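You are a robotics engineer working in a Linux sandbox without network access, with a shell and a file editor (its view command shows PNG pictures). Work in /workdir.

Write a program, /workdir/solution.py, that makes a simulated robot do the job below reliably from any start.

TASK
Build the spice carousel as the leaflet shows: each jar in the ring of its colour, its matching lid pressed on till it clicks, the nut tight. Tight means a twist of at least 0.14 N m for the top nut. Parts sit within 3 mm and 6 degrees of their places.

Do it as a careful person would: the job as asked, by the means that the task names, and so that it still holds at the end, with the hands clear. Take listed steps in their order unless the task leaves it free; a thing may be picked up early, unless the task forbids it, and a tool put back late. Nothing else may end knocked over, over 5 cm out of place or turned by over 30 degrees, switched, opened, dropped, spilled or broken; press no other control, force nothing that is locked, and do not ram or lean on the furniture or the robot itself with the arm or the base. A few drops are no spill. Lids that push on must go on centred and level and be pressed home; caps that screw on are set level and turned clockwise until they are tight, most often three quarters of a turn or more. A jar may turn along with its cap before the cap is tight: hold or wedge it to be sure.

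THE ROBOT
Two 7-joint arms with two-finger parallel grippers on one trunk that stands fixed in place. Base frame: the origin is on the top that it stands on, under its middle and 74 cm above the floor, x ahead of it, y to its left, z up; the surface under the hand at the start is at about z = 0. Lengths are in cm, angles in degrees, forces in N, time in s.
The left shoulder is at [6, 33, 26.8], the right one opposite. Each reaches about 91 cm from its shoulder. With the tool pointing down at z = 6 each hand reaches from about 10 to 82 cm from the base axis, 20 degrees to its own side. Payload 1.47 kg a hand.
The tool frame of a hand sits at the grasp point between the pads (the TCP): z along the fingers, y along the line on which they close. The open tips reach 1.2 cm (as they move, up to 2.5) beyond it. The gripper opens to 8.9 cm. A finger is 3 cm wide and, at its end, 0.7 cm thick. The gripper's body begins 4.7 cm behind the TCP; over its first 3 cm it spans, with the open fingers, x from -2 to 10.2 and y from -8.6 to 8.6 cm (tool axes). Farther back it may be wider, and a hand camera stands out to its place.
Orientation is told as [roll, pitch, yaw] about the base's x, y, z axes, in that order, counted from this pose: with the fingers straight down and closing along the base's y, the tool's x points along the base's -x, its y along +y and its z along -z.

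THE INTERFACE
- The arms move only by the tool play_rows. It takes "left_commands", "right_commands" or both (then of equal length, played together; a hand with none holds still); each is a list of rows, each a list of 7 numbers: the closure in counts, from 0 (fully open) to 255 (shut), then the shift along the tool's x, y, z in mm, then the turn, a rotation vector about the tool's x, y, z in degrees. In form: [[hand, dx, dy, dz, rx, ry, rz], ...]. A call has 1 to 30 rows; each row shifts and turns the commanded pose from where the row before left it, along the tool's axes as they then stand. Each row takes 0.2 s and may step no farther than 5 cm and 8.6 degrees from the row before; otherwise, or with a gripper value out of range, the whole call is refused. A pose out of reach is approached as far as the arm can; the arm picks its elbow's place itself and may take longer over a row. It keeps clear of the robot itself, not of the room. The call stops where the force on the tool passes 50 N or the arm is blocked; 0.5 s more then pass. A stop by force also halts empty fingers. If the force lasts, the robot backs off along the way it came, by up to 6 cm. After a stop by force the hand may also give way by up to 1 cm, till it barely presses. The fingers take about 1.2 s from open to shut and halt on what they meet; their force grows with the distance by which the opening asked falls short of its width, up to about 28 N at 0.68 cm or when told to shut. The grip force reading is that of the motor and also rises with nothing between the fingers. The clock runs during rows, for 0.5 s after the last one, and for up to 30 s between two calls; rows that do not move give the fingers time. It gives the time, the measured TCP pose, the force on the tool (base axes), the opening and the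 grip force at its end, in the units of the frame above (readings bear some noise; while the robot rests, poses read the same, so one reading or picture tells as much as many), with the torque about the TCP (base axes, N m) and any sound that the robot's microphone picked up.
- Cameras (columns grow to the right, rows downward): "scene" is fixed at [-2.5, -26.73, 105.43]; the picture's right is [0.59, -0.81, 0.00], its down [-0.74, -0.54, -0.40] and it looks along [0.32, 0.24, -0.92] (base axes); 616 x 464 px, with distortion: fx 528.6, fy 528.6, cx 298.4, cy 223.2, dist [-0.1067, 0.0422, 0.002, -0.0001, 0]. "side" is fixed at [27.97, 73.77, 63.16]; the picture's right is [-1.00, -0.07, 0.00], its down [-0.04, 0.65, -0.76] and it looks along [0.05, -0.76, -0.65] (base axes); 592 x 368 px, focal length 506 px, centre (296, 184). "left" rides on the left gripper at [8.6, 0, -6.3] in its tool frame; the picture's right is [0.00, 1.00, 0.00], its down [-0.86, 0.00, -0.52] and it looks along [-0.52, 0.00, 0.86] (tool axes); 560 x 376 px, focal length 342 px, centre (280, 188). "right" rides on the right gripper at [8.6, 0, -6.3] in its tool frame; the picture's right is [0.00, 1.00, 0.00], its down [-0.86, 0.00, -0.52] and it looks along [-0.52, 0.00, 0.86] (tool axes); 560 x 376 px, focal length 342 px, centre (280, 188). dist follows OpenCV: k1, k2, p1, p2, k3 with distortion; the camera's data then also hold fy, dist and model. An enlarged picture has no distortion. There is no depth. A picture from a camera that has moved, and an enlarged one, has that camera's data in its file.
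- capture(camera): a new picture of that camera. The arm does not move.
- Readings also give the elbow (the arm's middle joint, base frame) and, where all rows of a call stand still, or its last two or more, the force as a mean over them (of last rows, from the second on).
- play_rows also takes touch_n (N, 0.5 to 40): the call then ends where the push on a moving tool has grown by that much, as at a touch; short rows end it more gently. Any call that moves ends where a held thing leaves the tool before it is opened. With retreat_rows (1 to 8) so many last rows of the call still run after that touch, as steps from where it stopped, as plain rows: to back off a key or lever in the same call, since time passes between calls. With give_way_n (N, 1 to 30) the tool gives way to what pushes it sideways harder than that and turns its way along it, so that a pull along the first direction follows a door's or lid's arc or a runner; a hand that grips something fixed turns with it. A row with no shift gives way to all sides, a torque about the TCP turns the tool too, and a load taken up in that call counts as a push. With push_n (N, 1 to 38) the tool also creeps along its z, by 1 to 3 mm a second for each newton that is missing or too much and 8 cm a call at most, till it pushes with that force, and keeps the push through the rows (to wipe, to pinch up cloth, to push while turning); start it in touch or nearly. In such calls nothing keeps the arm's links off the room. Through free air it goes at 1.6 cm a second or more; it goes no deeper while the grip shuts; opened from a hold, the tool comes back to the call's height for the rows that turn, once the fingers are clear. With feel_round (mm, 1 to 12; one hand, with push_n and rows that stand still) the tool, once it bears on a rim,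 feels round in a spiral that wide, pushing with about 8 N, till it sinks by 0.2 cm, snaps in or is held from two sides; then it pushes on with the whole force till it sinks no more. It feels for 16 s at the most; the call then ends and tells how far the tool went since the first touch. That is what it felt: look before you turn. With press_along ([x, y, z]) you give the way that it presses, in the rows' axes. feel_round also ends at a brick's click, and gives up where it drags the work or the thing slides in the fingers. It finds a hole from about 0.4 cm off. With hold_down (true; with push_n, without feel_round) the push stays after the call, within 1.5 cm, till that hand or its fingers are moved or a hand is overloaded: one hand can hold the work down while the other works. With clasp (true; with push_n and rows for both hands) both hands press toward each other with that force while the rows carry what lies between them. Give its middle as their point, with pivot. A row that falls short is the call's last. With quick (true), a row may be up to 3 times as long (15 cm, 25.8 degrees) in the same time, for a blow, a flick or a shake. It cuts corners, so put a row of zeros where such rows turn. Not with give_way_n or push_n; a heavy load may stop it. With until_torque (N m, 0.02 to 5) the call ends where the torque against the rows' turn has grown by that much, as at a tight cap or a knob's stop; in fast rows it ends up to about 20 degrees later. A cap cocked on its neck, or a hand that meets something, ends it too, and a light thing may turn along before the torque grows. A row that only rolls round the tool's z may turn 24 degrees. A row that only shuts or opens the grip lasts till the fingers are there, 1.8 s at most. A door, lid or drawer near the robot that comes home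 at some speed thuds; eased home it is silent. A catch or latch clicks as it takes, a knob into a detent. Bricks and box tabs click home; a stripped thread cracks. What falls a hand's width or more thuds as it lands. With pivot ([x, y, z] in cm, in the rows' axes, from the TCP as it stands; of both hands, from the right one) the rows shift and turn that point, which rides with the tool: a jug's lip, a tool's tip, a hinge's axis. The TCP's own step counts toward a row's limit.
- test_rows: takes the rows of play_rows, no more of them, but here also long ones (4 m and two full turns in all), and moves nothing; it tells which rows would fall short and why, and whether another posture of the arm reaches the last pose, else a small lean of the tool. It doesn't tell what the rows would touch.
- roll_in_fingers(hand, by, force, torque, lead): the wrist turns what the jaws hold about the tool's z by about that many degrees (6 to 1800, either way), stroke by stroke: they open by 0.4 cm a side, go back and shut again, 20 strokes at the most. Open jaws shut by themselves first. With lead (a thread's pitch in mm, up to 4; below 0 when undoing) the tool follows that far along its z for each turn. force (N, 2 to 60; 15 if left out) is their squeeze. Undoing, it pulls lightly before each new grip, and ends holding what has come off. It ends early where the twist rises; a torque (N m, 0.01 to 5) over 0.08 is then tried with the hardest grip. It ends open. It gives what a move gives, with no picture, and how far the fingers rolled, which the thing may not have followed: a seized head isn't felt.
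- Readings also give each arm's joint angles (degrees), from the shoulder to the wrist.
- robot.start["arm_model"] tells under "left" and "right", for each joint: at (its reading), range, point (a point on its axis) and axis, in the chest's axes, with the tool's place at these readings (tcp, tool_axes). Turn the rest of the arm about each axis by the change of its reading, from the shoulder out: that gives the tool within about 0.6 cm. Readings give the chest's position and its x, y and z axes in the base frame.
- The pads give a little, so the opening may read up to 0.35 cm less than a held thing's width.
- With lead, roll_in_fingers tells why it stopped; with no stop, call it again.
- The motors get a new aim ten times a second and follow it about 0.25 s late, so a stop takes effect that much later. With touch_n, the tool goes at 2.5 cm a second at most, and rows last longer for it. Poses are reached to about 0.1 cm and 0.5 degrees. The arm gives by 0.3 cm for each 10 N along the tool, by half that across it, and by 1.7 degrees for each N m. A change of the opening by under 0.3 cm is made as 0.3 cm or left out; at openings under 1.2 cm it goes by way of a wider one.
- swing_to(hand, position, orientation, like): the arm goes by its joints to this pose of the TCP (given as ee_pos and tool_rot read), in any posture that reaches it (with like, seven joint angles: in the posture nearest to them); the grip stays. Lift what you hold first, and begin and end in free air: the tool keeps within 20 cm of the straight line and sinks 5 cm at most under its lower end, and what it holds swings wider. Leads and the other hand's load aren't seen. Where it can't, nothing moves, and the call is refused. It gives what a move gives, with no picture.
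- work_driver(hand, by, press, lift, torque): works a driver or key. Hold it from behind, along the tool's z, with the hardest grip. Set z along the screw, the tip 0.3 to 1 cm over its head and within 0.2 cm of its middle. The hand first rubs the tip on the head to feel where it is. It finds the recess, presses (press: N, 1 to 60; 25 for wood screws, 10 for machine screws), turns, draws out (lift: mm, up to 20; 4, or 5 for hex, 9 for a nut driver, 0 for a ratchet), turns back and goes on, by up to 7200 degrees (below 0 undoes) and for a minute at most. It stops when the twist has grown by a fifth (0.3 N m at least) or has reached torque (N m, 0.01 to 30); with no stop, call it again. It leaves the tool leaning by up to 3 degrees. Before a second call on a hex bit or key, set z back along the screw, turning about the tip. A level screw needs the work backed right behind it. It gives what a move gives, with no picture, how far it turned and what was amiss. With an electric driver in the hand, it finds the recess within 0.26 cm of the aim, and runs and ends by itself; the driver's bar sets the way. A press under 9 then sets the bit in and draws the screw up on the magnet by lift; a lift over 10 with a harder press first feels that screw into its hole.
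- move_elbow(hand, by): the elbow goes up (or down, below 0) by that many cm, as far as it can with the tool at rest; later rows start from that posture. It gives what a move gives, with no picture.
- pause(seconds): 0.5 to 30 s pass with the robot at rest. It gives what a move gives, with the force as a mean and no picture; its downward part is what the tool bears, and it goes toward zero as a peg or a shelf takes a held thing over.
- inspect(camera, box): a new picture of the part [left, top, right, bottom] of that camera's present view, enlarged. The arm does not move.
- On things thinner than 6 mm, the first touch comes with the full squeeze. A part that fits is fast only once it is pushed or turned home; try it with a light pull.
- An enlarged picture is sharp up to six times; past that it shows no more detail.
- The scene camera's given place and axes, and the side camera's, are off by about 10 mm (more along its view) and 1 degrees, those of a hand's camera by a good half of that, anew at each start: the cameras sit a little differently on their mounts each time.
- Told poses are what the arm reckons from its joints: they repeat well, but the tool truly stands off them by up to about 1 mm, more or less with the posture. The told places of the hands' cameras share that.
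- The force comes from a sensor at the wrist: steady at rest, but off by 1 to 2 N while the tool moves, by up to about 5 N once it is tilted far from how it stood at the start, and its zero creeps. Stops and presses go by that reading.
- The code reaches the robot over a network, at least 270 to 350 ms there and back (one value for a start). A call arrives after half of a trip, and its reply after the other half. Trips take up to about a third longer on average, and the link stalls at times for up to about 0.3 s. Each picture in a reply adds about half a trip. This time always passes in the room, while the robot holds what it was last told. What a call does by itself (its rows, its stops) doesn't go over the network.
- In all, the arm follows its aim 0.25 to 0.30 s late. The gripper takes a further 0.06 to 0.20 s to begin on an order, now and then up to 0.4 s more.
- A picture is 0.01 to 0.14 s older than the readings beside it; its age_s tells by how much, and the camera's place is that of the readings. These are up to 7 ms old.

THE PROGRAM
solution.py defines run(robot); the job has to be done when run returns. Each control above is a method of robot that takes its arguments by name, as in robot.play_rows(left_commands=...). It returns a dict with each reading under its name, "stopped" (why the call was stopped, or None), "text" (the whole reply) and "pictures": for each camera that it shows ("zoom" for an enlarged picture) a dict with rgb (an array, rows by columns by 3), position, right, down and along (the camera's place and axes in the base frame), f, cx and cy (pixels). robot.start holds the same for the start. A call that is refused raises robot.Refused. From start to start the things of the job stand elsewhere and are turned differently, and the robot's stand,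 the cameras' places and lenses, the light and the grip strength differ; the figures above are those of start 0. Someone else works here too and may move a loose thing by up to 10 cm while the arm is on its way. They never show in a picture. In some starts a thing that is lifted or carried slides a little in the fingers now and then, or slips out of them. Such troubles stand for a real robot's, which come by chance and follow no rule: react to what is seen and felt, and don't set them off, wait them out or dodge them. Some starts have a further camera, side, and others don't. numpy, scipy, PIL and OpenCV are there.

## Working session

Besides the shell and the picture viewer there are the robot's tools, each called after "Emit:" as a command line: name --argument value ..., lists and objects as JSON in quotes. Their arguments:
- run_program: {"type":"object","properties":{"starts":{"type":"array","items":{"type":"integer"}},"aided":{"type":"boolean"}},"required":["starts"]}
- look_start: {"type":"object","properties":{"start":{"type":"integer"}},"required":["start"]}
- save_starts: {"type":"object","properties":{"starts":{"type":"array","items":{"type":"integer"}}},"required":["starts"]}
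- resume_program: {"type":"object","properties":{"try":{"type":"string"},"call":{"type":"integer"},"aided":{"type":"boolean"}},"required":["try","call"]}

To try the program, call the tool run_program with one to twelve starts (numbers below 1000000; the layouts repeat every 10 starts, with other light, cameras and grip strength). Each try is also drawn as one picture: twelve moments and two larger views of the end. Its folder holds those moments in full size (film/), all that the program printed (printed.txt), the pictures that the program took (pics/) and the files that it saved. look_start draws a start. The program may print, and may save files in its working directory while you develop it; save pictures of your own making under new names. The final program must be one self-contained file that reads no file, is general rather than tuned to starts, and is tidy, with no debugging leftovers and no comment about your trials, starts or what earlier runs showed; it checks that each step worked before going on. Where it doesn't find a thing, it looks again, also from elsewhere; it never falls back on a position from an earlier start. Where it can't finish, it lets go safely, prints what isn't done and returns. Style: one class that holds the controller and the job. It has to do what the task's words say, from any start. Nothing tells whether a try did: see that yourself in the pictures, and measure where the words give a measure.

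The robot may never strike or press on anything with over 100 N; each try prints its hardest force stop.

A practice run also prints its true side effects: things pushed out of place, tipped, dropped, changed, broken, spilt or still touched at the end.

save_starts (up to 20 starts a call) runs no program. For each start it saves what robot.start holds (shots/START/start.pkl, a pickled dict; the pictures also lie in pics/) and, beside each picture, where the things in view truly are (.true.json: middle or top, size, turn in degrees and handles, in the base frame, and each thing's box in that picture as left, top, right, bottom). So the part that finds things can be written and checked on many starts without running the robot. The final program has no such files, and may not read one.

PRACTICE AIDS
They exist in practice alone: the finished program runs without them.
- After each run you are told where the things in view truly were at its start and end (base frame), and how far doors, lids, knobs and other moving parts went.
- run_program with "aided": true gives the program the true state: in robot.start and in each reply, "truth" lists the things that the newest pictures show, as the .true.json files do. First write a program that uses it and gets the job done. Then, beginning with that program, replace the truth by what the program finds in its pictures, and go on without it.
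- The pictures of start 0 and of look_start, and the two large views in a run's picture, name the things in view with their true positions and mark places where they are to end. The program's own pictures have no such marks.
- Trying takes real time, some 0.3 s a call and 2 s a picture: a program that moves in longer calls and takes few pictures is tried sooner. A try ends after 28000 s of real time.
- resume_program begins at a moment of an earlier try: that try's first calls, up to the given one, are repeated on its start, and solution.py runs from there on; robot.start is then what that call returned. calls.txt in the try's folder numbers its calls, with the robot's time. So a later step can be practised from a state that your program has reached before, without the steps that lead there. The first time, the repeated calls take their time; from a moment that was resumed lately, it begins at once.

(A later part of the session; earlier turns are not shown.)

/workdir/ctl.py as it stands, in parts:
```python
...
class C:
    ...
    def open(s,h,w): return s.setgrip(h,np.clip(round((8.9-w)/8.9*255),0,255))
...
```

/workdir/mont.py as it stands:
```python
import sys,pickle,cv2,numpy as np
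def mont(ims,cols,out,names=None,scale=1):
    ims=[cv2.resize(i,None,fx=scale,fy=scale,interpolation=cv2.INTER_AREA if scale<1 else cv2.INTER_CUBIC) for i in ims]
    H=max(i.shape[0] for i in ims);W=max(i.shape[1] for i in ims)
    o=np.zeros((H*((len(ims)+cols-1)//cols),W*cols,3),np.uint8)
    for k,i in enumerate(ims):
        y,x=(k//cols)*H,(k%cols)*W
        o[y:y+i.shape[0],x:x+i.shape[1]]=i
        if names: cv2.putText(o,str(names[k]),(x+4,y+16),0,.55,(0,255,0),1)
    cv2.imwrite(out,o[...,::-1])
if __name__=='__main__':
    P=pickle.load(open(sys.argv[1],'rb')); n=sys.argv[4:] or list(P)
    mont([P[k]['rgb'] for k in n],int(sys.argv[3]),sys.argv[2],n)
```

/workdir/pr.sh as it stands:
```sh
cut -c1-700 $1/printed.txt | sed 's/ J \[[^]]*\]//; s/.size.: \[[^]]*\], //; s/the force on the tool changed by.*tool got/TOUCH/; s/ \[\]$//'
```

View /workdir/view/a.png

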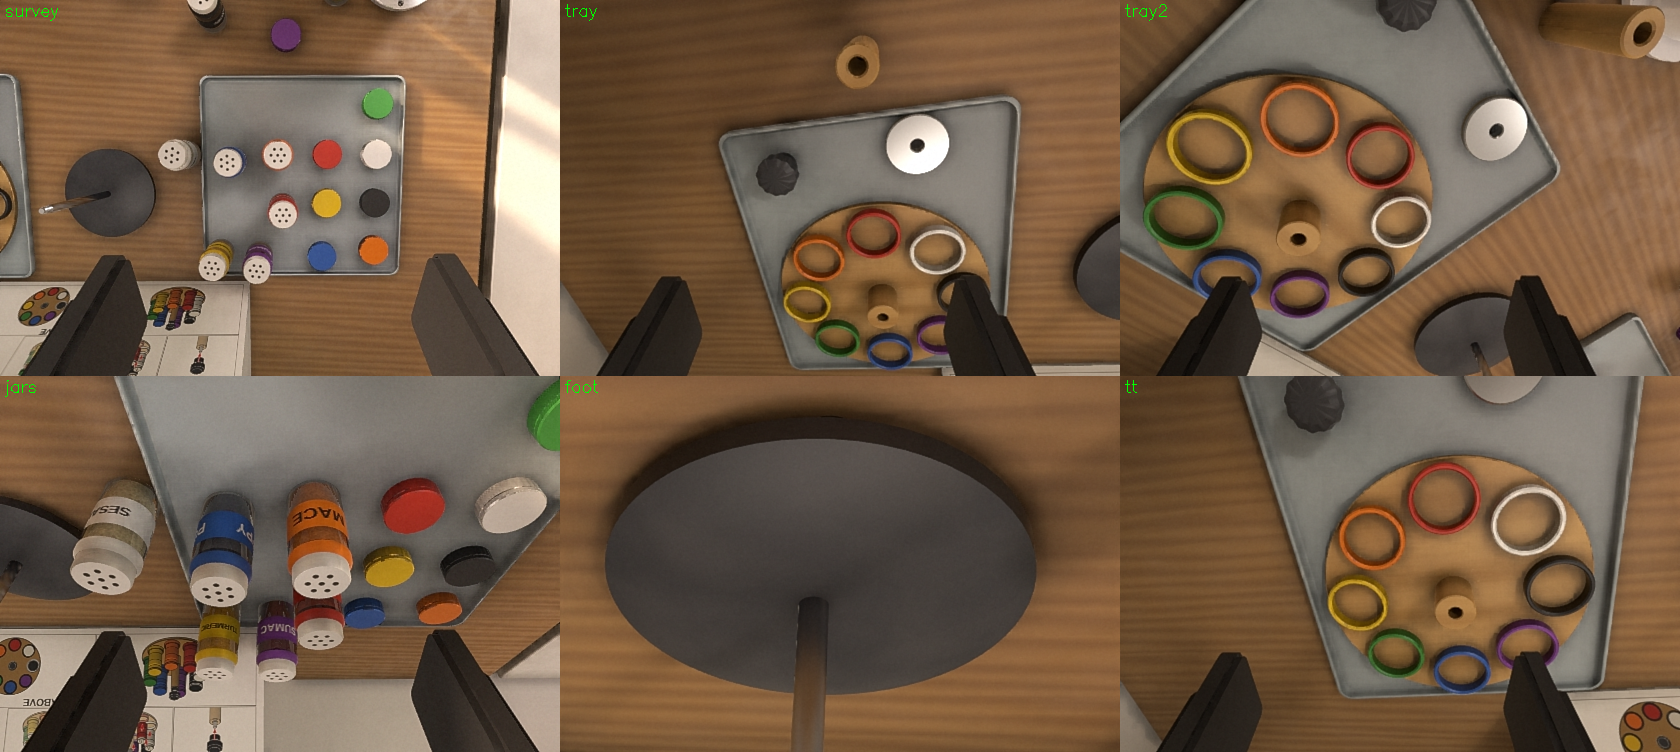

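View /workdir/view/b.png

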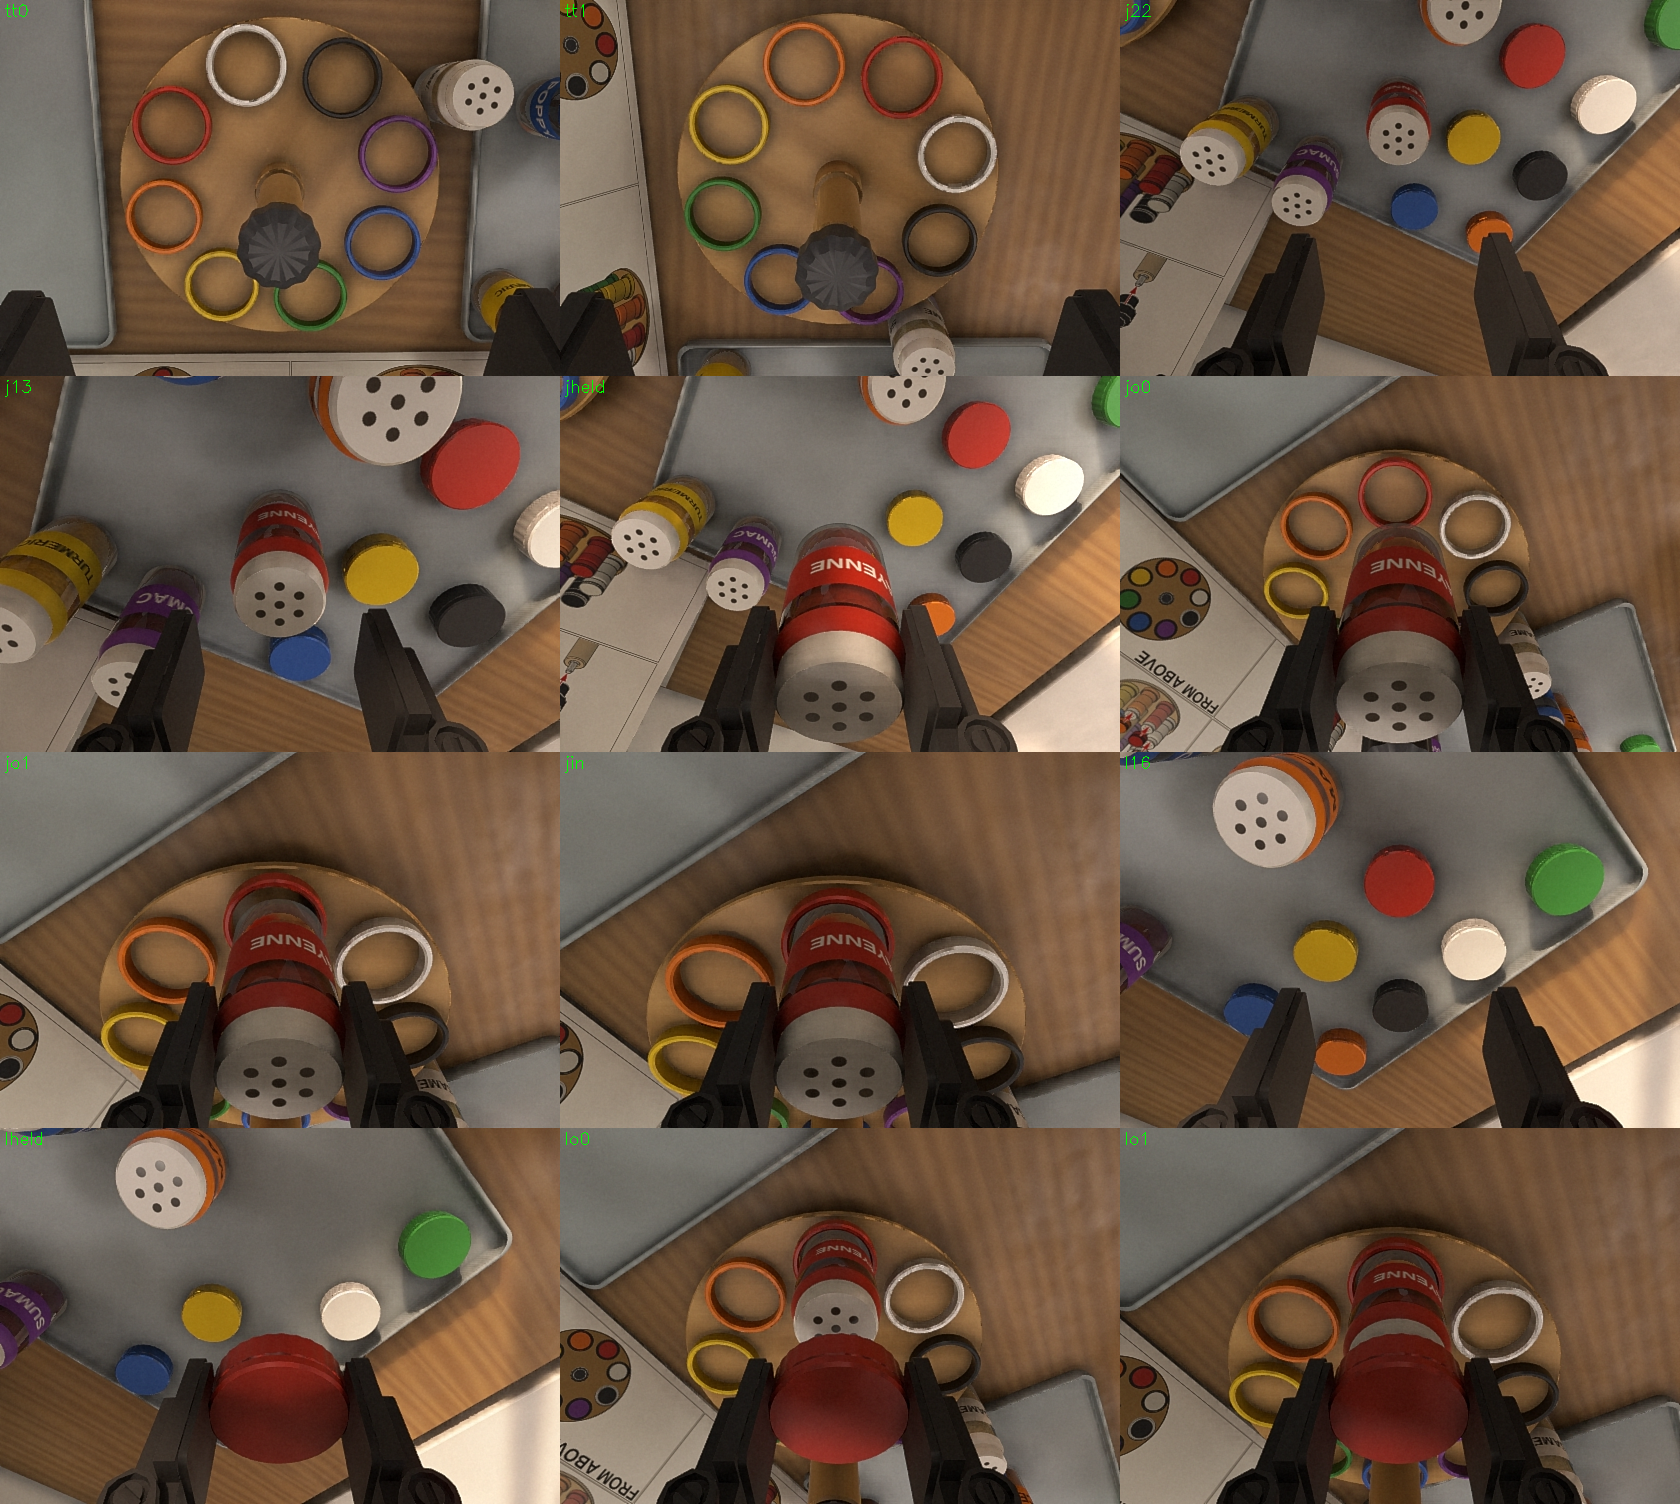

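```bash
cd /workdir; python3 -c "
import pickle,json
from mont import mont
ims=[];
for n in range(10):
    s=pickle.load(open('shots/%d/start.pkl'%n,'rb')); ims.append(s['pictures']['scene']['rgb'])
mont(ims[:9] ,3,'view/a.png',list(range(9)),0.9)
for n in range(10):
    T={}
    for c in ['scene','side','left','right']:
        try:
            for t in json.load(open('shots/%d/pics/000_%s.true.json'%(n,c)))['things']: T[t['name']]=t
        except: pass
    s=pickle.load(open('shots/%d/start.pkl'%n,'rb'))
    print(n,s['left_ee_pos'],s['right_ee_pos'],s['chest position'])
    print('   ',' '.join('%s(%.1f,%.1f,%.1f)'%(k.replace(' jar','').replace('carousel ','').replace('spice ','').replace('bamboo ','').replace('thrust ','').replace('top ','').replace(' ','_'),t['centre'][0],t['centre'][1],t['foot_top_z'][0]) for k,t in T.items()))
"
```

```text
0 [47.11, 25.27, 24.75] [43.26, -16.44, 27.51] [-0.0, 0.02, 26.8]
    foot(39.9,-11.7,0.0) washer(24.8,-33.3,0.4) turntable(41.4,-38.0,0.4) sleeve(16.9,-37.0,0.0) cayenne(42.0,15.4,0.4) mace(33.8,14.7,0.4) turmeric(49.5,5.5,0.4) thyme(9.4,23.6,0.0) poppy(34.8,7.9,0.4) sumac(49.9,11.7,0.4) nigella(13.3,4.9,0.0) sesame(33.8,0.4,0.0) nut(25.4,-45.5,0.4) red_lid(33.8,22.3,0.4) orange_lid(49.0,29.9,0.4) yellow_lid(41.4,22.3,0.4)
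1 [46.45, 17.49, 25.08] [38.26, -26.06, 35.51] [0.0, 0.01, 26.8]
    foot(34.9,-15.0,0.0) turntable(36.4,-43.0,0.4) sleeve(19.2,-41.7,0.4) cayenne(36.4,2.1,0.4) mace(28.8,9.7,0.4) turmeric(44.0,2.1,0.4) thyme(20.7,12.7,0.4) poppy(28.8,2.1,0.4) sumac(44.0,9.7,0.4) nigella(9.9,11.2,0.0) sesame(36.4,9.7,0.4) nut(20.4,-50.5,0.4) red_lid(28.8,17.3,0.4) orange_lid(44.0,24.9,0.4) yellow_lid(36.4,17.3,0.4) green_lid(21.2,24.9,0.4)
2 [36.21, 14.91, 32.91] [41.69, -20.1, 30.38] [-0.01, -0.02, 26.79]
    foot(36.2,-11.8,0.0) washer(18.3,-32.5,0.4) turntable(32.9,-42.3,0.4) sleeve(17.0,-40.6,0.4) cayenne(36.4,7.1,0.4) mace(28.8,14.7,0.4) turmeric(42.8,0.3,0.0) thyme(12.8,9.2,0.0) poppy(28.8,7.1,0.4) sumac(44.0,14.7,0.4) nigella(21.4,10.6,0.4) sesame(37.1,13.6,0.4) nut(16.2,-48.0,0.4) red_lid(28.8,22.3,0.4) orange_lid(44.0,29.9,0.4) yellow_lid(35.3,22.9,0.4)
3 [40.38, 34.88, 26.09] [39.07, -2.99, 29.61] [-0.01, 0.02, 26.79]
    foot(39.1,-1.8,0.0) washer(23.4,-30.8,0.4) turntable(40.0,-32.8,0.4) sleeve(13.8,-21.0,0.0) cayenne(41.4,17.1,0.4) mace(33.8,24.7,0.4) turmeric(50.1,17.8,0.4) thyme(25.9,19.6,0.4) poppy(33.8,17.1,0.4) sumac(49.0,24.7,0.4) nigella(16.0,17.9,0.0) sesame(42.8,25.2,0.4) nut(23.7,-39.6,0.4) red_lid(33.8,32.3,0.4) orange_lid(49.0,39.9,0.4) yellow_lid(41.4,32.3,0.4)
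4 [43.49, 15.77, 29.16] [54.96, -32.96, 29.16] [-0.01, 0.02, 26.8]
    foot(41.4,-14.3,0.0) washer(23.2,-33.9,0.4) turntable(40.0,-37.5,0.4) sleeve(16.0,-34.3,0.0) cayenne(41.4,7.1,0.4) mace(31.7,0.6,0.0) turmeric(49.0,7.1,0.4) thyme(10.8,4.8,0.0) poppy(35.4,11.0,0.4) sumac(49.0,14.7,0.4) nigella(11.0,12.6,0.0) sesame(41.4,14.7,0.4) nut(24.2,-45.5,0.4) red_lid(33.8,22.3,0.4) orange_lid(49.0,29.9,0.4) yellow_lid(41.4,22.3,0.4)
5 [45.32, 22.61, 30.18] [43.21, -16.56, 29.94] [0.02, 0.01, 26.79]
    foot(37.8,-8.6,0.0) washer(22.5,-32.9,0.4) turntable(37.8,-41.8,0.4) sleeve(21.7,-39.6,0.4) cayenne(41.4,7.1,0.4) mace(33.0,15.8,0.4) turmeric(49.1,5.5,0.4) thyme(25.9,6.4,0.4) poppy(32.2,7.6,0.4) sumac(48.8,12.0,0.4) nigella(17.7,17.7,0.0) sesame(41.4,14.7,0.4) nut(21.5,-48.6,0.4) red_lid(33.8,22.3,0.4) orange_lid(49.0,29.9,0.4) yellow_lid(42.4,22.2,0.4)
6 [43.47, 23.77, 31.48] [42.53, -18.26, 30.35] [-0.02, -0.0, 26.78]
    foot(41.8,-14.2,0.0) washer(16.2,-26.6,0.0) turntable(41.4,-38.0,0.4) sleeve(15.1,-40.3,0.0) cayenne(43.0,0.5,0.0) mace(28.3,0.5,0.0) turmeric(49.0,7.1,0.4) thyme(30.0,21.4,0.4) poppy(32.8,14.5,0.4) sumac(49.0,14.7,0.4) nigella(15.7,8.1,0.0) sesame(40.0,9.1,0.4) nut(25.4,-45.5,0.4) red_lid(37.0,23.1,0.4) orange_lid(49.0,29.9,0.4) yellow_lid(42.2,15.7,0.4)
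7 [36.18, 15.09, 34.52] [44.19, -13.92, 24.57] [-0.0, 0.0, 26.79]
    foot(32.2,-10.3,0.0) washer(25.2,-33.5,0.4) turntable(41.4,-38.0,0.4) sleeve(14.7,-28.1,0.0) cayenne(41.4,7.1,0.4) mace(33.8,14.7,0.4) turmeric(49.0,7.1,0.4) thyme(25.9,22.3,0.4) poppy(34.5,5.6,0.4) sumac(49.0,14.7,0.4) nigella(12.1,5.3,0.0) sesame(41.4,14.7,0.4) nut(25.4,-45.5,0.4) red_lid(33.8,22.3,0.4) orange_lid(49.0,29.9,0.4) yellow_lid(41.4,22.3,0.4)
8 [43.04, 17.23, 29.61] [42.04, -19.43, 30.19] [0.01, -0.0, 26.82]
    foot(34.8,-13.8,0.0) washer(25.3,-31.4,0.4) turntable(41.1,-39.3,0.4) sleeve(24.4,-42.6,0.4) cayenne(41.4,7.1,0.4) mace(35.3,13.5,0.4) turmeric(38.2,0.5,0.0) thyme(28.4,15.3,0.4) poppy(33.8,7.1,0.4) sumac(49.0,14.7,0.4) nigella(15.0,7.2,0.0) sesame(41.4,14.7,0.4) nut(25.2,-47.1,0.4) red_lid(37.9,23.9,0.4) orange_lid(49.0,29.9,0.4) yellow_lid(47.1,21.5,0.4)
9 [45.36, 9.21, 27.63] [41.38, -20.72, 32.5] [0.01, -0.01, 26.79]
    foot(34.5,-13.2,0.0) washer(23.8,-35.0,0.4) turntable(40.8,-42.4,0.4) sleeve(27.1,-45.2,0.4) cayenne(48.4,-4.4,0.0) mace(33.8,9.7,0.4) turmeric(49.4,3.2,0.4) thyme(9.1,10.6,0.0) poppy(36.6,2.5,0.4) sumac(49.0,9.7,0.4) nigella(15.9,0.8,0.0) sesame(42.5,11.7,0.4) nut(25.2,-50.6,0.4) red_lid(33.8,17.3,0.4) orange_lid(49.0,24.9,0.4) yellow_lid(41.3,18.4,0.4)
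```

View /workdir/view/a.png

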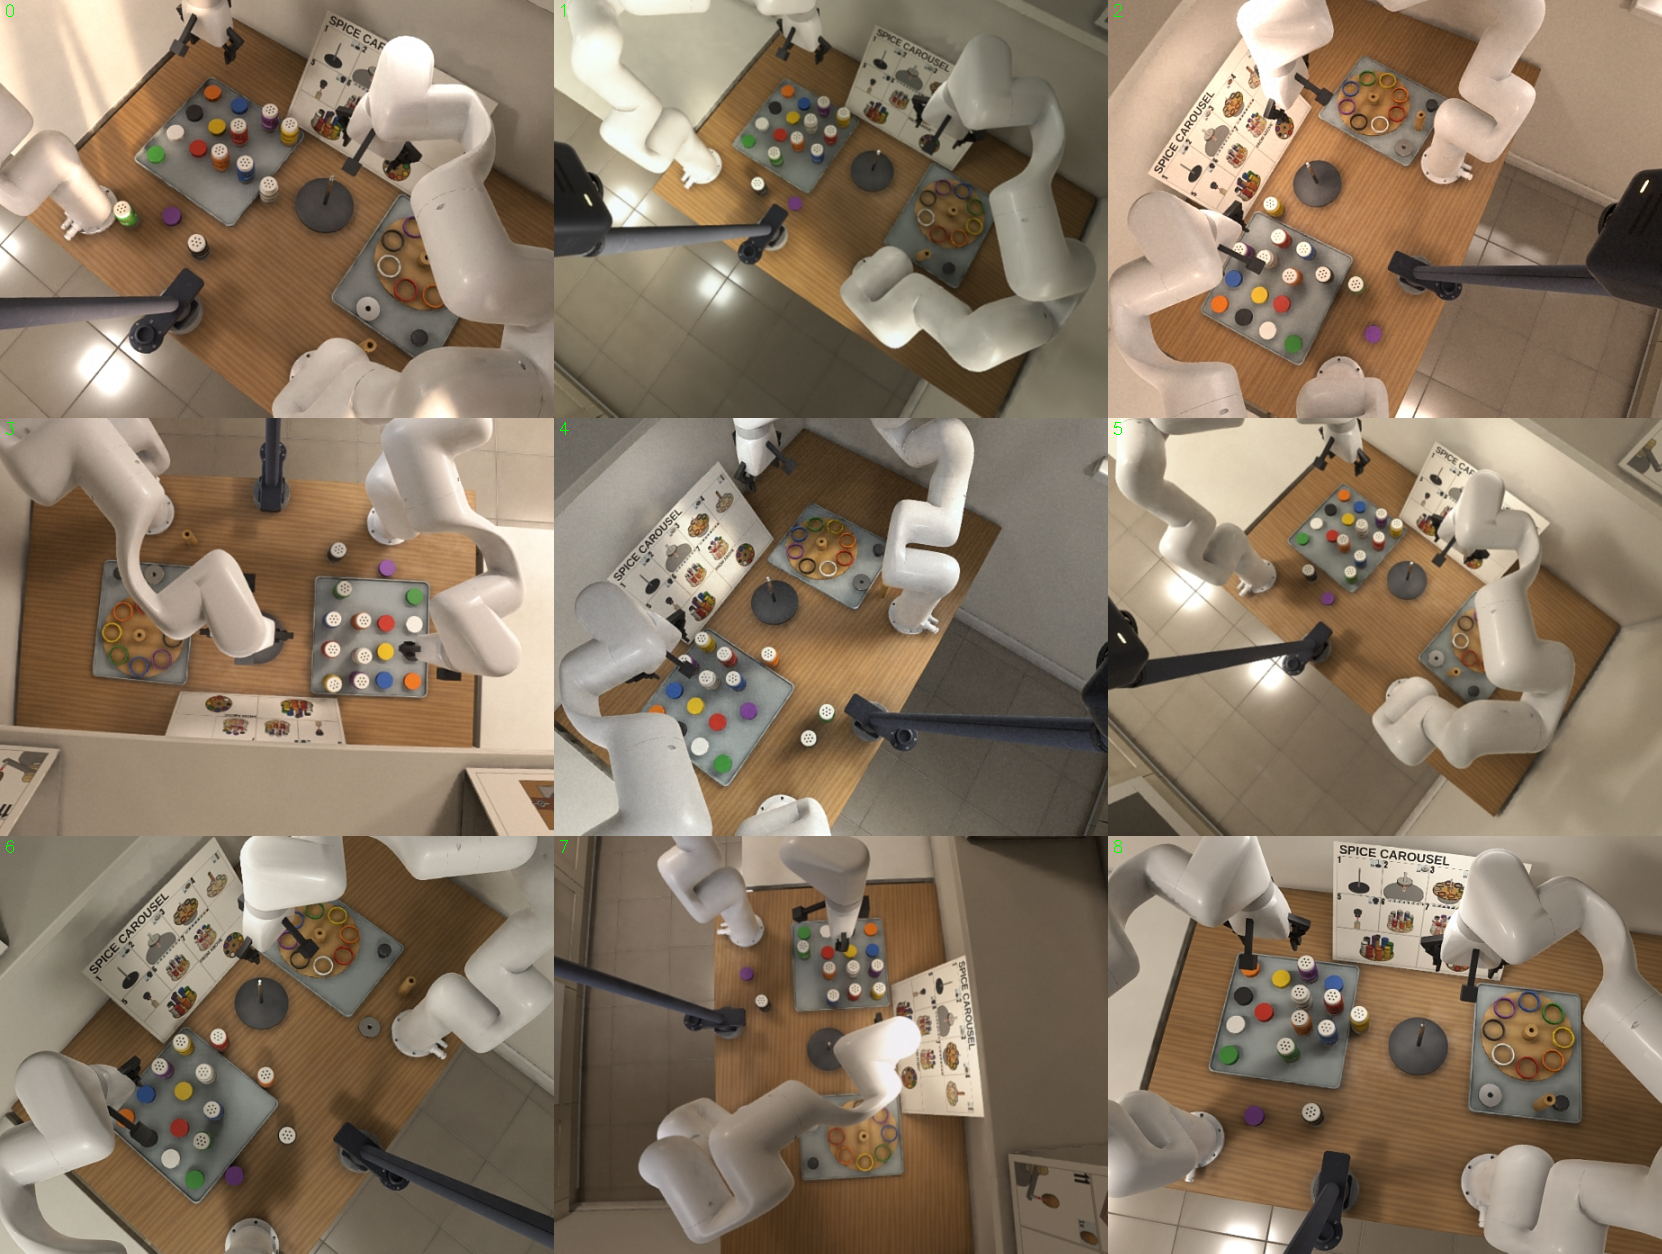

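```bash
cd /workdir; python3 -c "
import pickle
for n in range(20):
    s=pickle.load(open('shots/%d/start.pkl'%n,'rb'))
    print(n,[(c,p['rgb'].shape[:2],round(p['f'],1),p['cx'],p['cy'],p.get('dist')) for c,p in s['pictures'].items() if c in('left','right')])
print(s['pictures']['left'].keys(), s['pictures']['scene'].keys())
"; ls runs/009_start0 runs/009_start0/pics | head -30; bash pr.sh runs/009_start0 | cut -c1-230 | tail -32
```

```text
0 [('right', (376, 560), 341.7, 280.0, 188.0, None), ('left', (376, 560), 341.7, 280.0, 188.0, None)]
1 [('right', (376, 560), 341.7, 280.0, 188.0, None), ('left', (376, 560), 341.7, 280.0, 188.0, None)]
2 [('right', (376, 560), 341.7, 280.0, 188.0, None), ('left', (376, 560), 341.7, 280.0, 188.0, None)]
3 [('right', (376, 560), 341.7, 280.0, 188.0, None), ('left', (376, 560), 341.7, 280.0, 188.0, None)]
4 [('right', (376, 560), 341.7, 280.0, 188.0, None), ('left', (376, 560), 341.7, 280.0, 188.0, None)]
5 [('right', (376, 560), 341.7, 280.0, 188.0, None), ('left', (376, 560), 341.7, 280.0, 188.0, None)]
6 [('right', (376, 560), 341.7, 280.0, 188.0, None), ('left', (376, 560), 341.7, 280.0, 188.0, None)]
7 [('right', (376, 560), 341.7, 280.0, 188.0, None), ('left', (376, 560), 341.7, 280.0, 188.0, None)]
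8 [('right', (376, 560), 341.7, 280.0, 188.0, None), ('left', (376, 560), 341.7, 280.0, 188.0, None)]
9 [('right', (376, 560), 341.7, 280.0, 188.0, None), ('left', (376, 560), 341.7, 280.0, 188.0, None)]
10 [('right', (376, 560), 341.7, 280.0, 188.0, None), ('left', (376, 560), 341.7, 280.0, 188.0, None)]
11 [('right', (376, 560), 341.7, 280.0, 188.0, None), ('left', (376, 560), 341.7, 280.0, 188.0, None)]
12 [('right', (376, 560), 341.7, 280.0, 188.0, None), ('left', (376, 560), 341.7, 280.0, 188.0, None)]
13 [('right', (376, 560), 341.7, 280.0, 188.0, None), ('left', (376, 560), 341.7, 280.0, 188.0, None)]
14 [('right', (376, 560), 341.7, 280.0, 188.0, None), ('left', (376, 560), 341.7, 280.0, 188.0, None)]
15 [('right', (376, 560), 341.7, 280.0, 188.0, None), ('left', (376, 560), 341.7, 280.0, 188.0, None)]
16 [('right', (376, 560), 341.7, 280.0, 188.0, None), ('left', (376, 560), 341.7, 280.0, 188.0, None)]
17 [('right', (376, 560), 341.7, 280.0, 188.0, None), ('left', (376, 560), 341.7, 280.0, 188.0, None)]
18 [('right', (376, 560), 341.7, 280.0, 188.0, None), ('left', (376, 560), 341.7, 280.0, 188.0, None)]
19 [('right', (376, 560), 341.7, 280.0, 188.0, None), ('left', (376, 560), 341.7, 280.0, 188.0, None)]
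dict_keys(['position', 'right', 'down', 'along', 'f', 'cx', 'cy', 'age_s', 'rgb']) dict_keys(['position', 'right', 'down', 'along', 'f', 'cx', 'cy', 'fy', 'dist', 'model', 'age_s', 'rgb'])
runs/009_start0:
calls.txt
film
film.png
pics
pics.pkl
printed.txt
solution.py

runs/009_start0/pics:
160_zoom.json
160_zoom.png
162_zoom.json
162_zoom.png
165_zoom.json
165_zoom.png
167_zoom.json
167_zoom.png
170_left.json
170_left.png
171_zoom.json
171_zoom.png
173_left.json
173_left.png
176_left.json
176_left.png
179_left.json
179_left.png
180_scene.json
180_scene.png
go 369.0 left [41.92, 15.35, 12.95] [0.1, 0.2, 30.1] err [-0.08, -0.05, -0.05] F [0.3, -0.1, 0.1] T [0.0, 0.04, 0.0] op 5.4 0.0
go 371.3 left [41.95, 15.38, 8.17] [0.0, 0.1, 30.1] err [-0.05, -0.02, -0.03] F [0.4, -0.1, -0.1] T [0.02, 0.06, 0.0] op 5.4 0.0
grip 373.9 left [41.94, 15.38, 8.18] [0.0, 0.1, 30.1] err [-0.06, -0.02, -0.02] F [0.3, -0.1, 0.1] T [0.01, 0.04, 0.0] op 4.23 27.7
go 376.1 left [41.88, 15.44, 21.01] [0.0, 0.1, 30.1] err [-0.12, 0.04, 0.01] F [0.5, -0.1, -0.6] T [0.0, 0.07, 0.0] op 4.23 26.7
   TRUE cayenne jar {'centre': [42.0, 15.4, 17.2], 'yaw': 90.0, 'tilt': 0, 'foot_top_z': [13.2, 21.3]}
go 379.4 left [26.87, -5.02, 20.94] [0.2, -0.1, 59.7] err [-0.13, -0.02, -0.06] F [0.4, 0.0, -0.8] T [0.0, 0.07, 0.0] op 4.23 27.3
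go 382.1 left [35.56, -18.86, 21.08] [0.1, -0.1, 59.7] err [-0.14, 0.05, 0.08] F [0.5, 0.0, -0.9] T [-0.01, 0.08, 0.0] op 4.23 27.8
go 384.2 left [35.56, -18.79, 13.17] [-0.1, 0.0, 60.2] err [-0.14, 0.12, -0.03] F [0.3, 0.1, -0.8] T [-0.01, 0.05, 0.0] op 4.23 27.0
   TRUE cayenne jar {'centre': [35.6, -18.7, 9.4], 'yaw': 120.0, 'tilt': 0, 'foot_top_z': [5.4, 13.5]}
go 388.6 left [35.6, -18.9, 11.34] [-0.1, -0.1, 60.2] err [-0.1, 0.01, 0.34] F [0.3, 0.2, 1.3] T [0.05, 0.04, 0.01] op 4.23 27.6 ["stopped in row 11 (left hand): TOUCH"]
   TRUE cayenne jar {'centre': [35.6, -18.8, 7.6], 'yaw': 120.0, 'tilt': 0, 'foot_top_z': [3.5, 11.6]}
   TRUE spice turntable {'centre': [39.8, -11.7, 4.8], 'yaw': -31.0, 'tilt': 1, 'foot_top_z': [2.7, 7.0]}
grip 391.1 left [35.53, -18.84, 11.33] [-0.1, -0.1, 60.2] err [-0.07, 0.06, -0.01] F [0.5, -0.3, -0.2] T [0.05, 0.08, 0.0] op 4.96 0.0
go 392.7 left [35.71, -18.8, 20.96] [-0.1, -0.1, 60.2] err [0.01, 0.11, -0.04] F [0.5, 0.0, -0.2] T [0.0, 0.08, 0.0] op 4.96 0.1
   TRUE cayenne jar {'centre': [35.5, -18.7, 7.6], 'yaw': 120.0, 'tilt': 0, 'foot_top_z': [3.6, 11.7]}
   TRUE spice turntable {'centre': [39.9, -11.7, 4.8], 'yaw': -31.0, 'tilt': 0, 'foot_top_z': [2.8, 6.8]}
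   TRUE carousel foot {}
grip 394.7 left [35.7, -18.81, 20.95] [-0.1, -0.1, 60.2] err [0.0, 0.1, -0.05] F [0.5, -0.1, -0.3] T [0.01, 0.08, 0.0] op 5.96 0.0
go 396.6 left [26.98, -4.9, 20.88] [-0.2, 0.0, 60.1] err [-0.02, 0.1, -0.12] F [0.1, -0.1, -0.1] T [0.0, 0.03, 0.0] op 5.96 0.1
go 399.1 left [33.94, 22.4, 15.81] [0.2, 0.4, 44.7] err [0.14, 0.1, -0.19] F [0.7, -0.6, -0.3] T [0.08, 0.09, 0.0] op 5.96 0.1
go 402.7 left [33.95, 22.34, 2.91] [0.1, 0.1, 44.7] err [0.15, 0.04, -0.14] F [0.4, -0.1, -0.2] T [0.01, 0.07, 0.0] op 5.96 0.0
grip 405.0 left [33.94, 22.32, 2.93] [0.1, 0.1, 44.7] err [0.14, 0.02, -0.12] F [0.4, 0.0, 0.1] T [0.0, 0.07, 0.0] op 4.48 27.4
go 408.0 left [34.04, 22.3, 17.74] [0.1, 0.1, 44.7] err [0.24, 0.0, -0.26] F [0.7, -0.2, -0.3] T [0.03, 0.11, 0.0] op 4.48 27.8
   TRUE red jar lid {'centre': [33.9, 22.2, 16.0], 'yaw': -90.0, 'tilt': 0, 'foot_top_z': [15.2, 16.8]}
   TRUE cayenne jar {'centre': [35.5, -18.7, 7.6], 'yaw': 120.0, 'tilt': 0, 'foot_top_z': [3.6, 11.7]}
go 412.4 left [27.14, -4.84, 17.87] [0.2, 0.0, 59.6] err [0.14, 0.16, -0.13] F [0.5, -0.3, -0.4] T [0.04, 0.07, 0.01] op 4.48 27.9
go 414.2 left [35.52, -18.64, 17.86] [0.2, 0.0, 59.6] err [0.02, 0.06, -0.14] F [0.4, -0.3, -0.4] T [0.03, 0.06, 0.01] op 4.48 27.5
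go 417.0 left [35.57, -18.66, 14.66] [0.2, 0.0, 59.6] err [0.07, 0.04, -0.09] F [0.6, -0.4, -0.4] T [0.05, 0.09, 0.0] op 4.48 28.0
   TRUE red jar lid {'centre': [35.4, -18.8, 12.9], 'yaw': -75.0, 'tilt': 0, 'foot_top_z': [12.1, 13.7]}
go 421.3 left [35.51, -18.74, 13.23] [0.1, -0.1, 59.6] err [0.01, -0.04, 0.58] F [0.3, -0.3, 1.1] T [0.02, 0.04, 0.0] op 4.48 27.6 ["stopped in row 13 (left hand): TOUCH"]
   TRUE red jar lid {'centre': [35.4, -18.8, 11.4], 'yaw': -75.0, 'tilt': 0, 'foot_top_z': [10.6, 12.3]}
   TRUE cayenne jar {'centre': [35.4, -18.8, 7.5], 'yaw': 120.0, 'tilt': 1, 'foot_top_z': [3.4, 11.6]}
```

```bash
cd /workdir; python3 - <<'E'
import pickle
from mont import mont
ims=[];names=[]
for r,ks in (('005',['pre','held0','over','in']),('006',['pre','held0','over','down']),('007',['pre','held','over','nutover'])):
    P=pickle.load(open('runs/%s_start0/pics.pkl'%r,'rb'))
    for k in ks: ims.append(P[k]['rgb']); names.append(r+k)
mont(ims,4,'view/a.png',names,.85)
E
```

```text
(no output)
```

View /workdir/view/a.png

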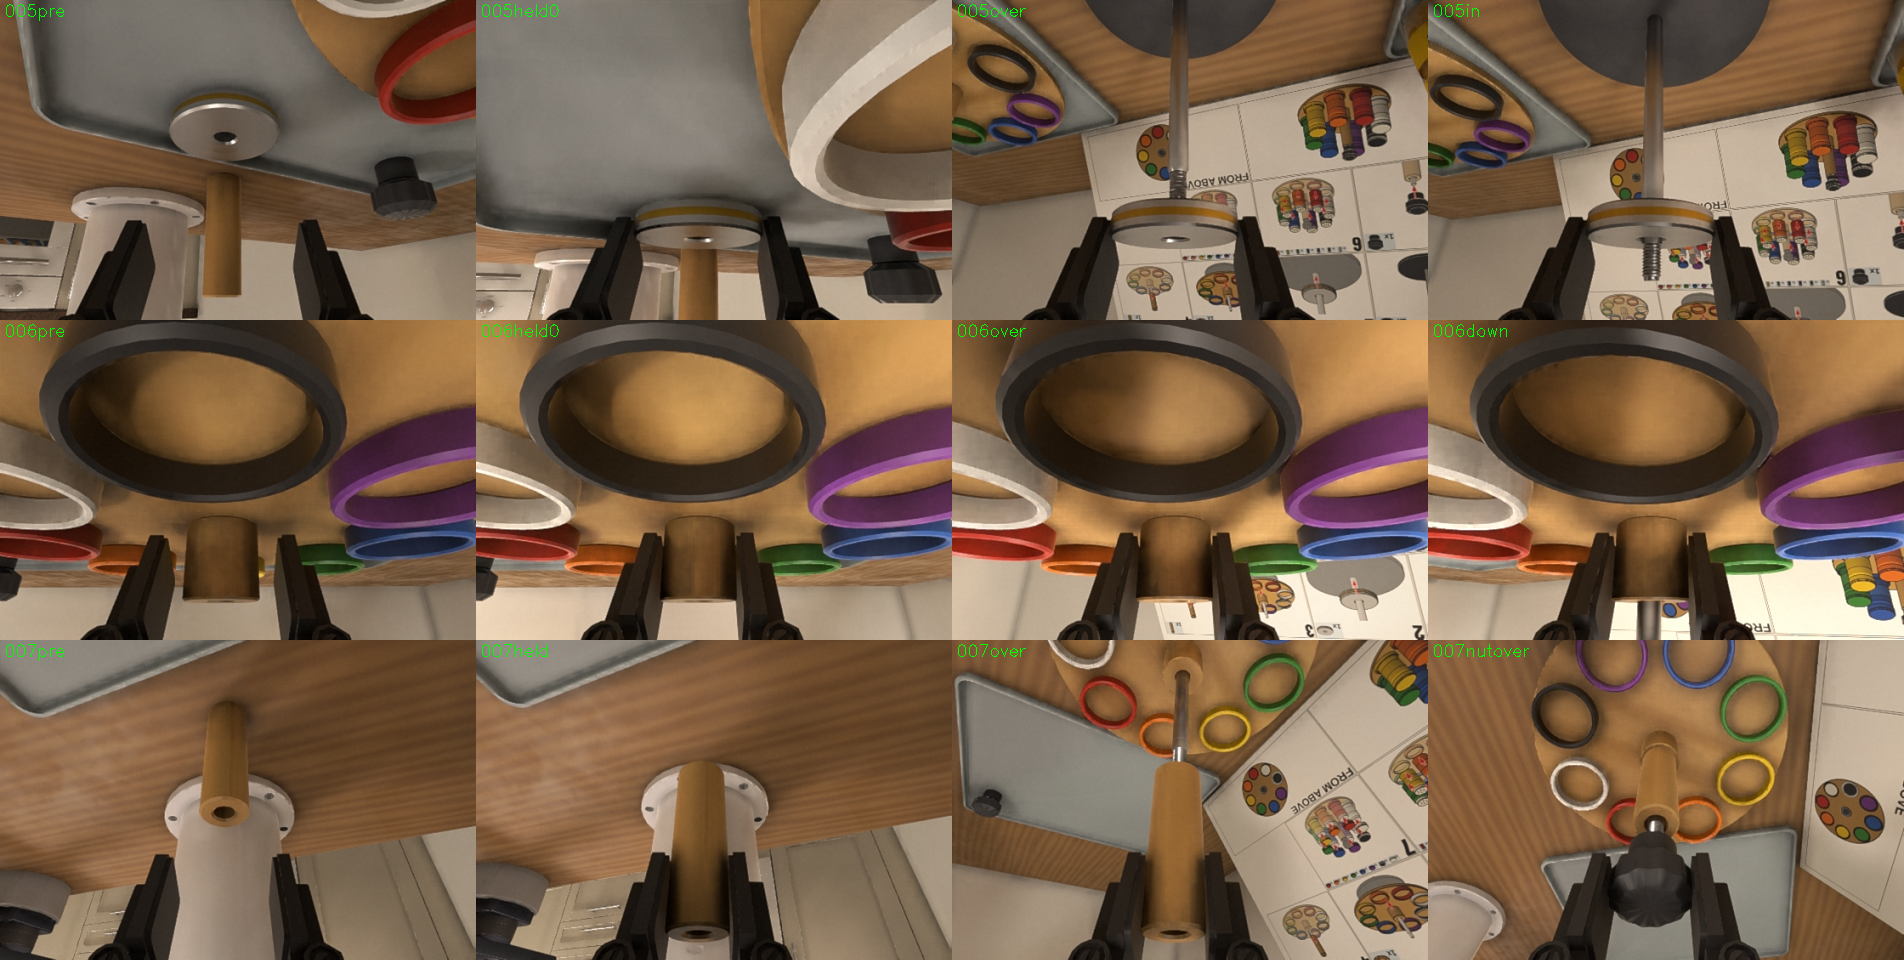

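```bash
cd /workdir; grep -l "out of reach" runs/*/printed.txt; for f in $(grep -l "out of reach" runs/*/printed.txt); do echo $f; grep -B1 -A3 "out of reach" $f | cut -c1-420 | sed 's/ T \[[^]]*\]//' | head -14; done; grep -h "fall short" runs/*/printed.txt | cut -c1-600 | head -8
```

```text
runs/003_start0/printed.txt
runs/008_start0/printed.txt
runs/003_start0/printed.txt
right_elbow: [23.91, -55.0, 17.81]
right hand out of reach, approached as far as the arm can: row 13 (row 13: joint 2, 7 at its end (1 is at the shoulder); short by 0.4 cm and 4.0 degrees)
right joints allow a turn about the tool's z of: [360.0, 0.0]
chest position: [-0.0, 0.02, 26.8]
chest axes: [[1.0, 0.0001, 0.0], [-0.0001, 1.0, 0.0], [0.0, 0.0, 1.0]]
--
right_elbow: [13.01, -60.29, 17.2]
right hand out of reach, approached as far as the arm can: row 9 (row 9: joint 2, 7 at its end (1 is at the shoulder); short by 0.2 cm and 7.0 degrees)
right joints allow a turn about the tool's z of: [360.0, 0.0]
chest position: [-0.0, 0.02, 26.8]
chest axes: [[1.0, 0.0001, 0.0], [-0.0001, 1.0, 0.0], [0.0, 0.0, 1.0]]
runs/008_start0/printed.txt
go 355.1 left [40.75, -11.67, 30.51] [0.1, 19.8, -179.9] err [-0.08, 0.05, 0.03] F [0.3, -0.1, -0.2] op 8.88 0.0 J [100, 11, -46, 99, -9, 62, 59] []
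go 358.1 left [45.28, -20.71, 34.59] [-0.1, 5.6, 136.8] err [-1.88, 3.67, -1.67] F [0.4, -0.2, -0.4] op 8.88 0.1 J [59, 52, -26, 21, 21, 103, 7] ['left hand out of reach, approached as far as the arm can: row 8 (row 8: the arm is stretched; short by 1.3 cm and 5.0 degrees)']
grip 360.3 left [45.27, -20.71, 34.62] [-0.1, 5.6, 136.9] err [-1.89, 3.67, -1.65] F [0.5, -0.1, -0.2] op 5.4 0.1 J [59, 52, -26, 21, 21, 103, 7] []
go 364.1 left [29.9, 14.78, 16.71] [-5.6, -0.1, 46.8] err [-12.1, -0.62, -5.29] F [0.5, -0.4, -0.4] op 5.4 0.0 J [67, -40, -30, 159, -24, 53, -77] []
go 367.0 left [30.68, 14.09, 8.09] [-5.9, -0.2, 47.0] err [-11.32, -1.31, -4.91] F [-0.2, -1.5, 6.3] op 5.8 3.7 J [71, -22, -39, 164, -26, 30, -77] []
0 {'stopped': None, 'text': "left hand would fall short: row 2, 3 (row 2: the arm would meet the robot's body; short by 5.0 cm and 0.0 degrees; no clear posture reaches the last pose from here)", 'left hand would fall short': "row 2, 3 (row 2: the arm would meet the robot's body; short by 5.0 cm and 0.0 degrees; no clear posture reaches the last pose from here)", 'truth': [{'name': 'carousel foot', 'centre': [39.9, -11.7, 8.4], 'size': [14.0, 14.0, 16.7], 'yaw': -7.0, 'tilt': 0, 'foot_top_z': [0.0, 16.7]}, {'name': 'thrust washer', 'centre': [24.8, -33.3, 0.9], 'size': [5.4, 5.4, 1.0], 'yaw': 
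60 {'stopped': None, 'text': "left hand would fall short: row 2, 3 (row 2: the arm would meet the robot's body; short by 8.0 cm and 12.0 degrees; no clear posture reaches the last pose from here)", 'left hand would fall short': "row 2, 3 (row 2: the arm would meet the robot's body; short by 8.0 cm and 12.0 degrees; no clear posture reaches the last pose from here)", 'truth': [{'name': 'carousel foot', 'centre': [39.9, -11.7, 8.4], 'size': [14.0, 14.0, 16.7], 'yaw': -7.0, 'tilt': 0, 'foot_top_z': [0.0, 16.7]}, {'name': 'thrust washer', 'centre': [24.8, -33.3, 0.9], 'size': [5.4, 5.4, 1.0], 'yaw
120 {'stopped': None, 'text': "left hand would fall short: row 4 (row 4: the arm would meet the robot's body; short by 15.2 cm and 0.0 degrees; no clear posture reaches the last pose from here; it does with the tool turned by [13.0, 8.0, 0.0] degrees about the base axes)", 'left hand would fall short': "row 4 (row 4: the arm would meet the robot's body; short by 15.2 cm and 0.0 degrees; no clear posture reaches the last pose from here; it does with the tool turned by [13.0, 8.0, 0.0] degrees about the base axes)", 'truth': [{'name': 'carousel foot', 'centre': [39.9, -11.7, 8.4], 'size': [14.0,
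180 {'stopped': None, 'text': "left hand would fall short: row 5, 6 (row 5: the arm would meet the robot's body; short by 2.7 cm and 13.0 degrees; no clear posture reaches the last pose from here)", 'left hand would fall short': "row 5, 6 (row 5: the arm would meet the robot's body; short by 2.7 cm and 13.0 degrees; no clear posture reaches the last pose from here)", 'truth': [{'name': 'carousel foot', 'centre': [39.9, -11.7, 8.4], 'size': [14.0, 14.0, 16.7], 'yaw': -7.0, 'tilt': 0, 'foot_top_z': [0.0, 16.7]}, {'name': 'thrust washer', 'centre': [24.8, -33.3, 0.9], 'size': [5.4, 5.4, 1.0], 'ya
240 {'stopped': None, 'text': "left hand would fall short: row 6, 7 (row 6: the arm would meet the robot's body; short by 5.8 cm and 37.0 degrees; no clear posture reaches the last pose from here)", 'left hand would fall short': "row 6, 7 (row 6: the arm would meet the robot's body; short by 5.8 cm and 37.0 degrees; no clear posture reaches the last pose from here)", 'truth': [{'name': 'carousel foot', 'centre': [39.9, -11.7, 8.4], 'size': [14.0, 14.0, 16.7], 'yaw': -7.0, 'tilt': 0, 'foot_top_z': [0.0, 16.7]}, {'name': 'thrust washer', 'centre': [24.8, -33.3, 0.9], 'size': [5.4, 5.4, 1.0], 'ya
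90 right hand would fall short: row 4, 5 (row 4: joint 1, 7 at its end (1 is at the shoulder); short by 11.5 cm and 0.0 degrees; no clear posture reaches the last pose from here; it does with the tool turned by [15.0, 0.0, 0.0] degrees about the base axes) 11.019091844558716
0 right hand would fall short: row 2, 3 (row 2: the arm would meet the other arm; short by 3.0 cm and 0.0 degrees; no clear posture reaches the last pose from here) 12.370070695877075
-60 right hand would fall short: row 3, 4 (row 3: the arm would meet the other arm; short by 3.3 cm and 0.0 degrees; no clear posture reaches the last pose from here) 13.518982172012329
```

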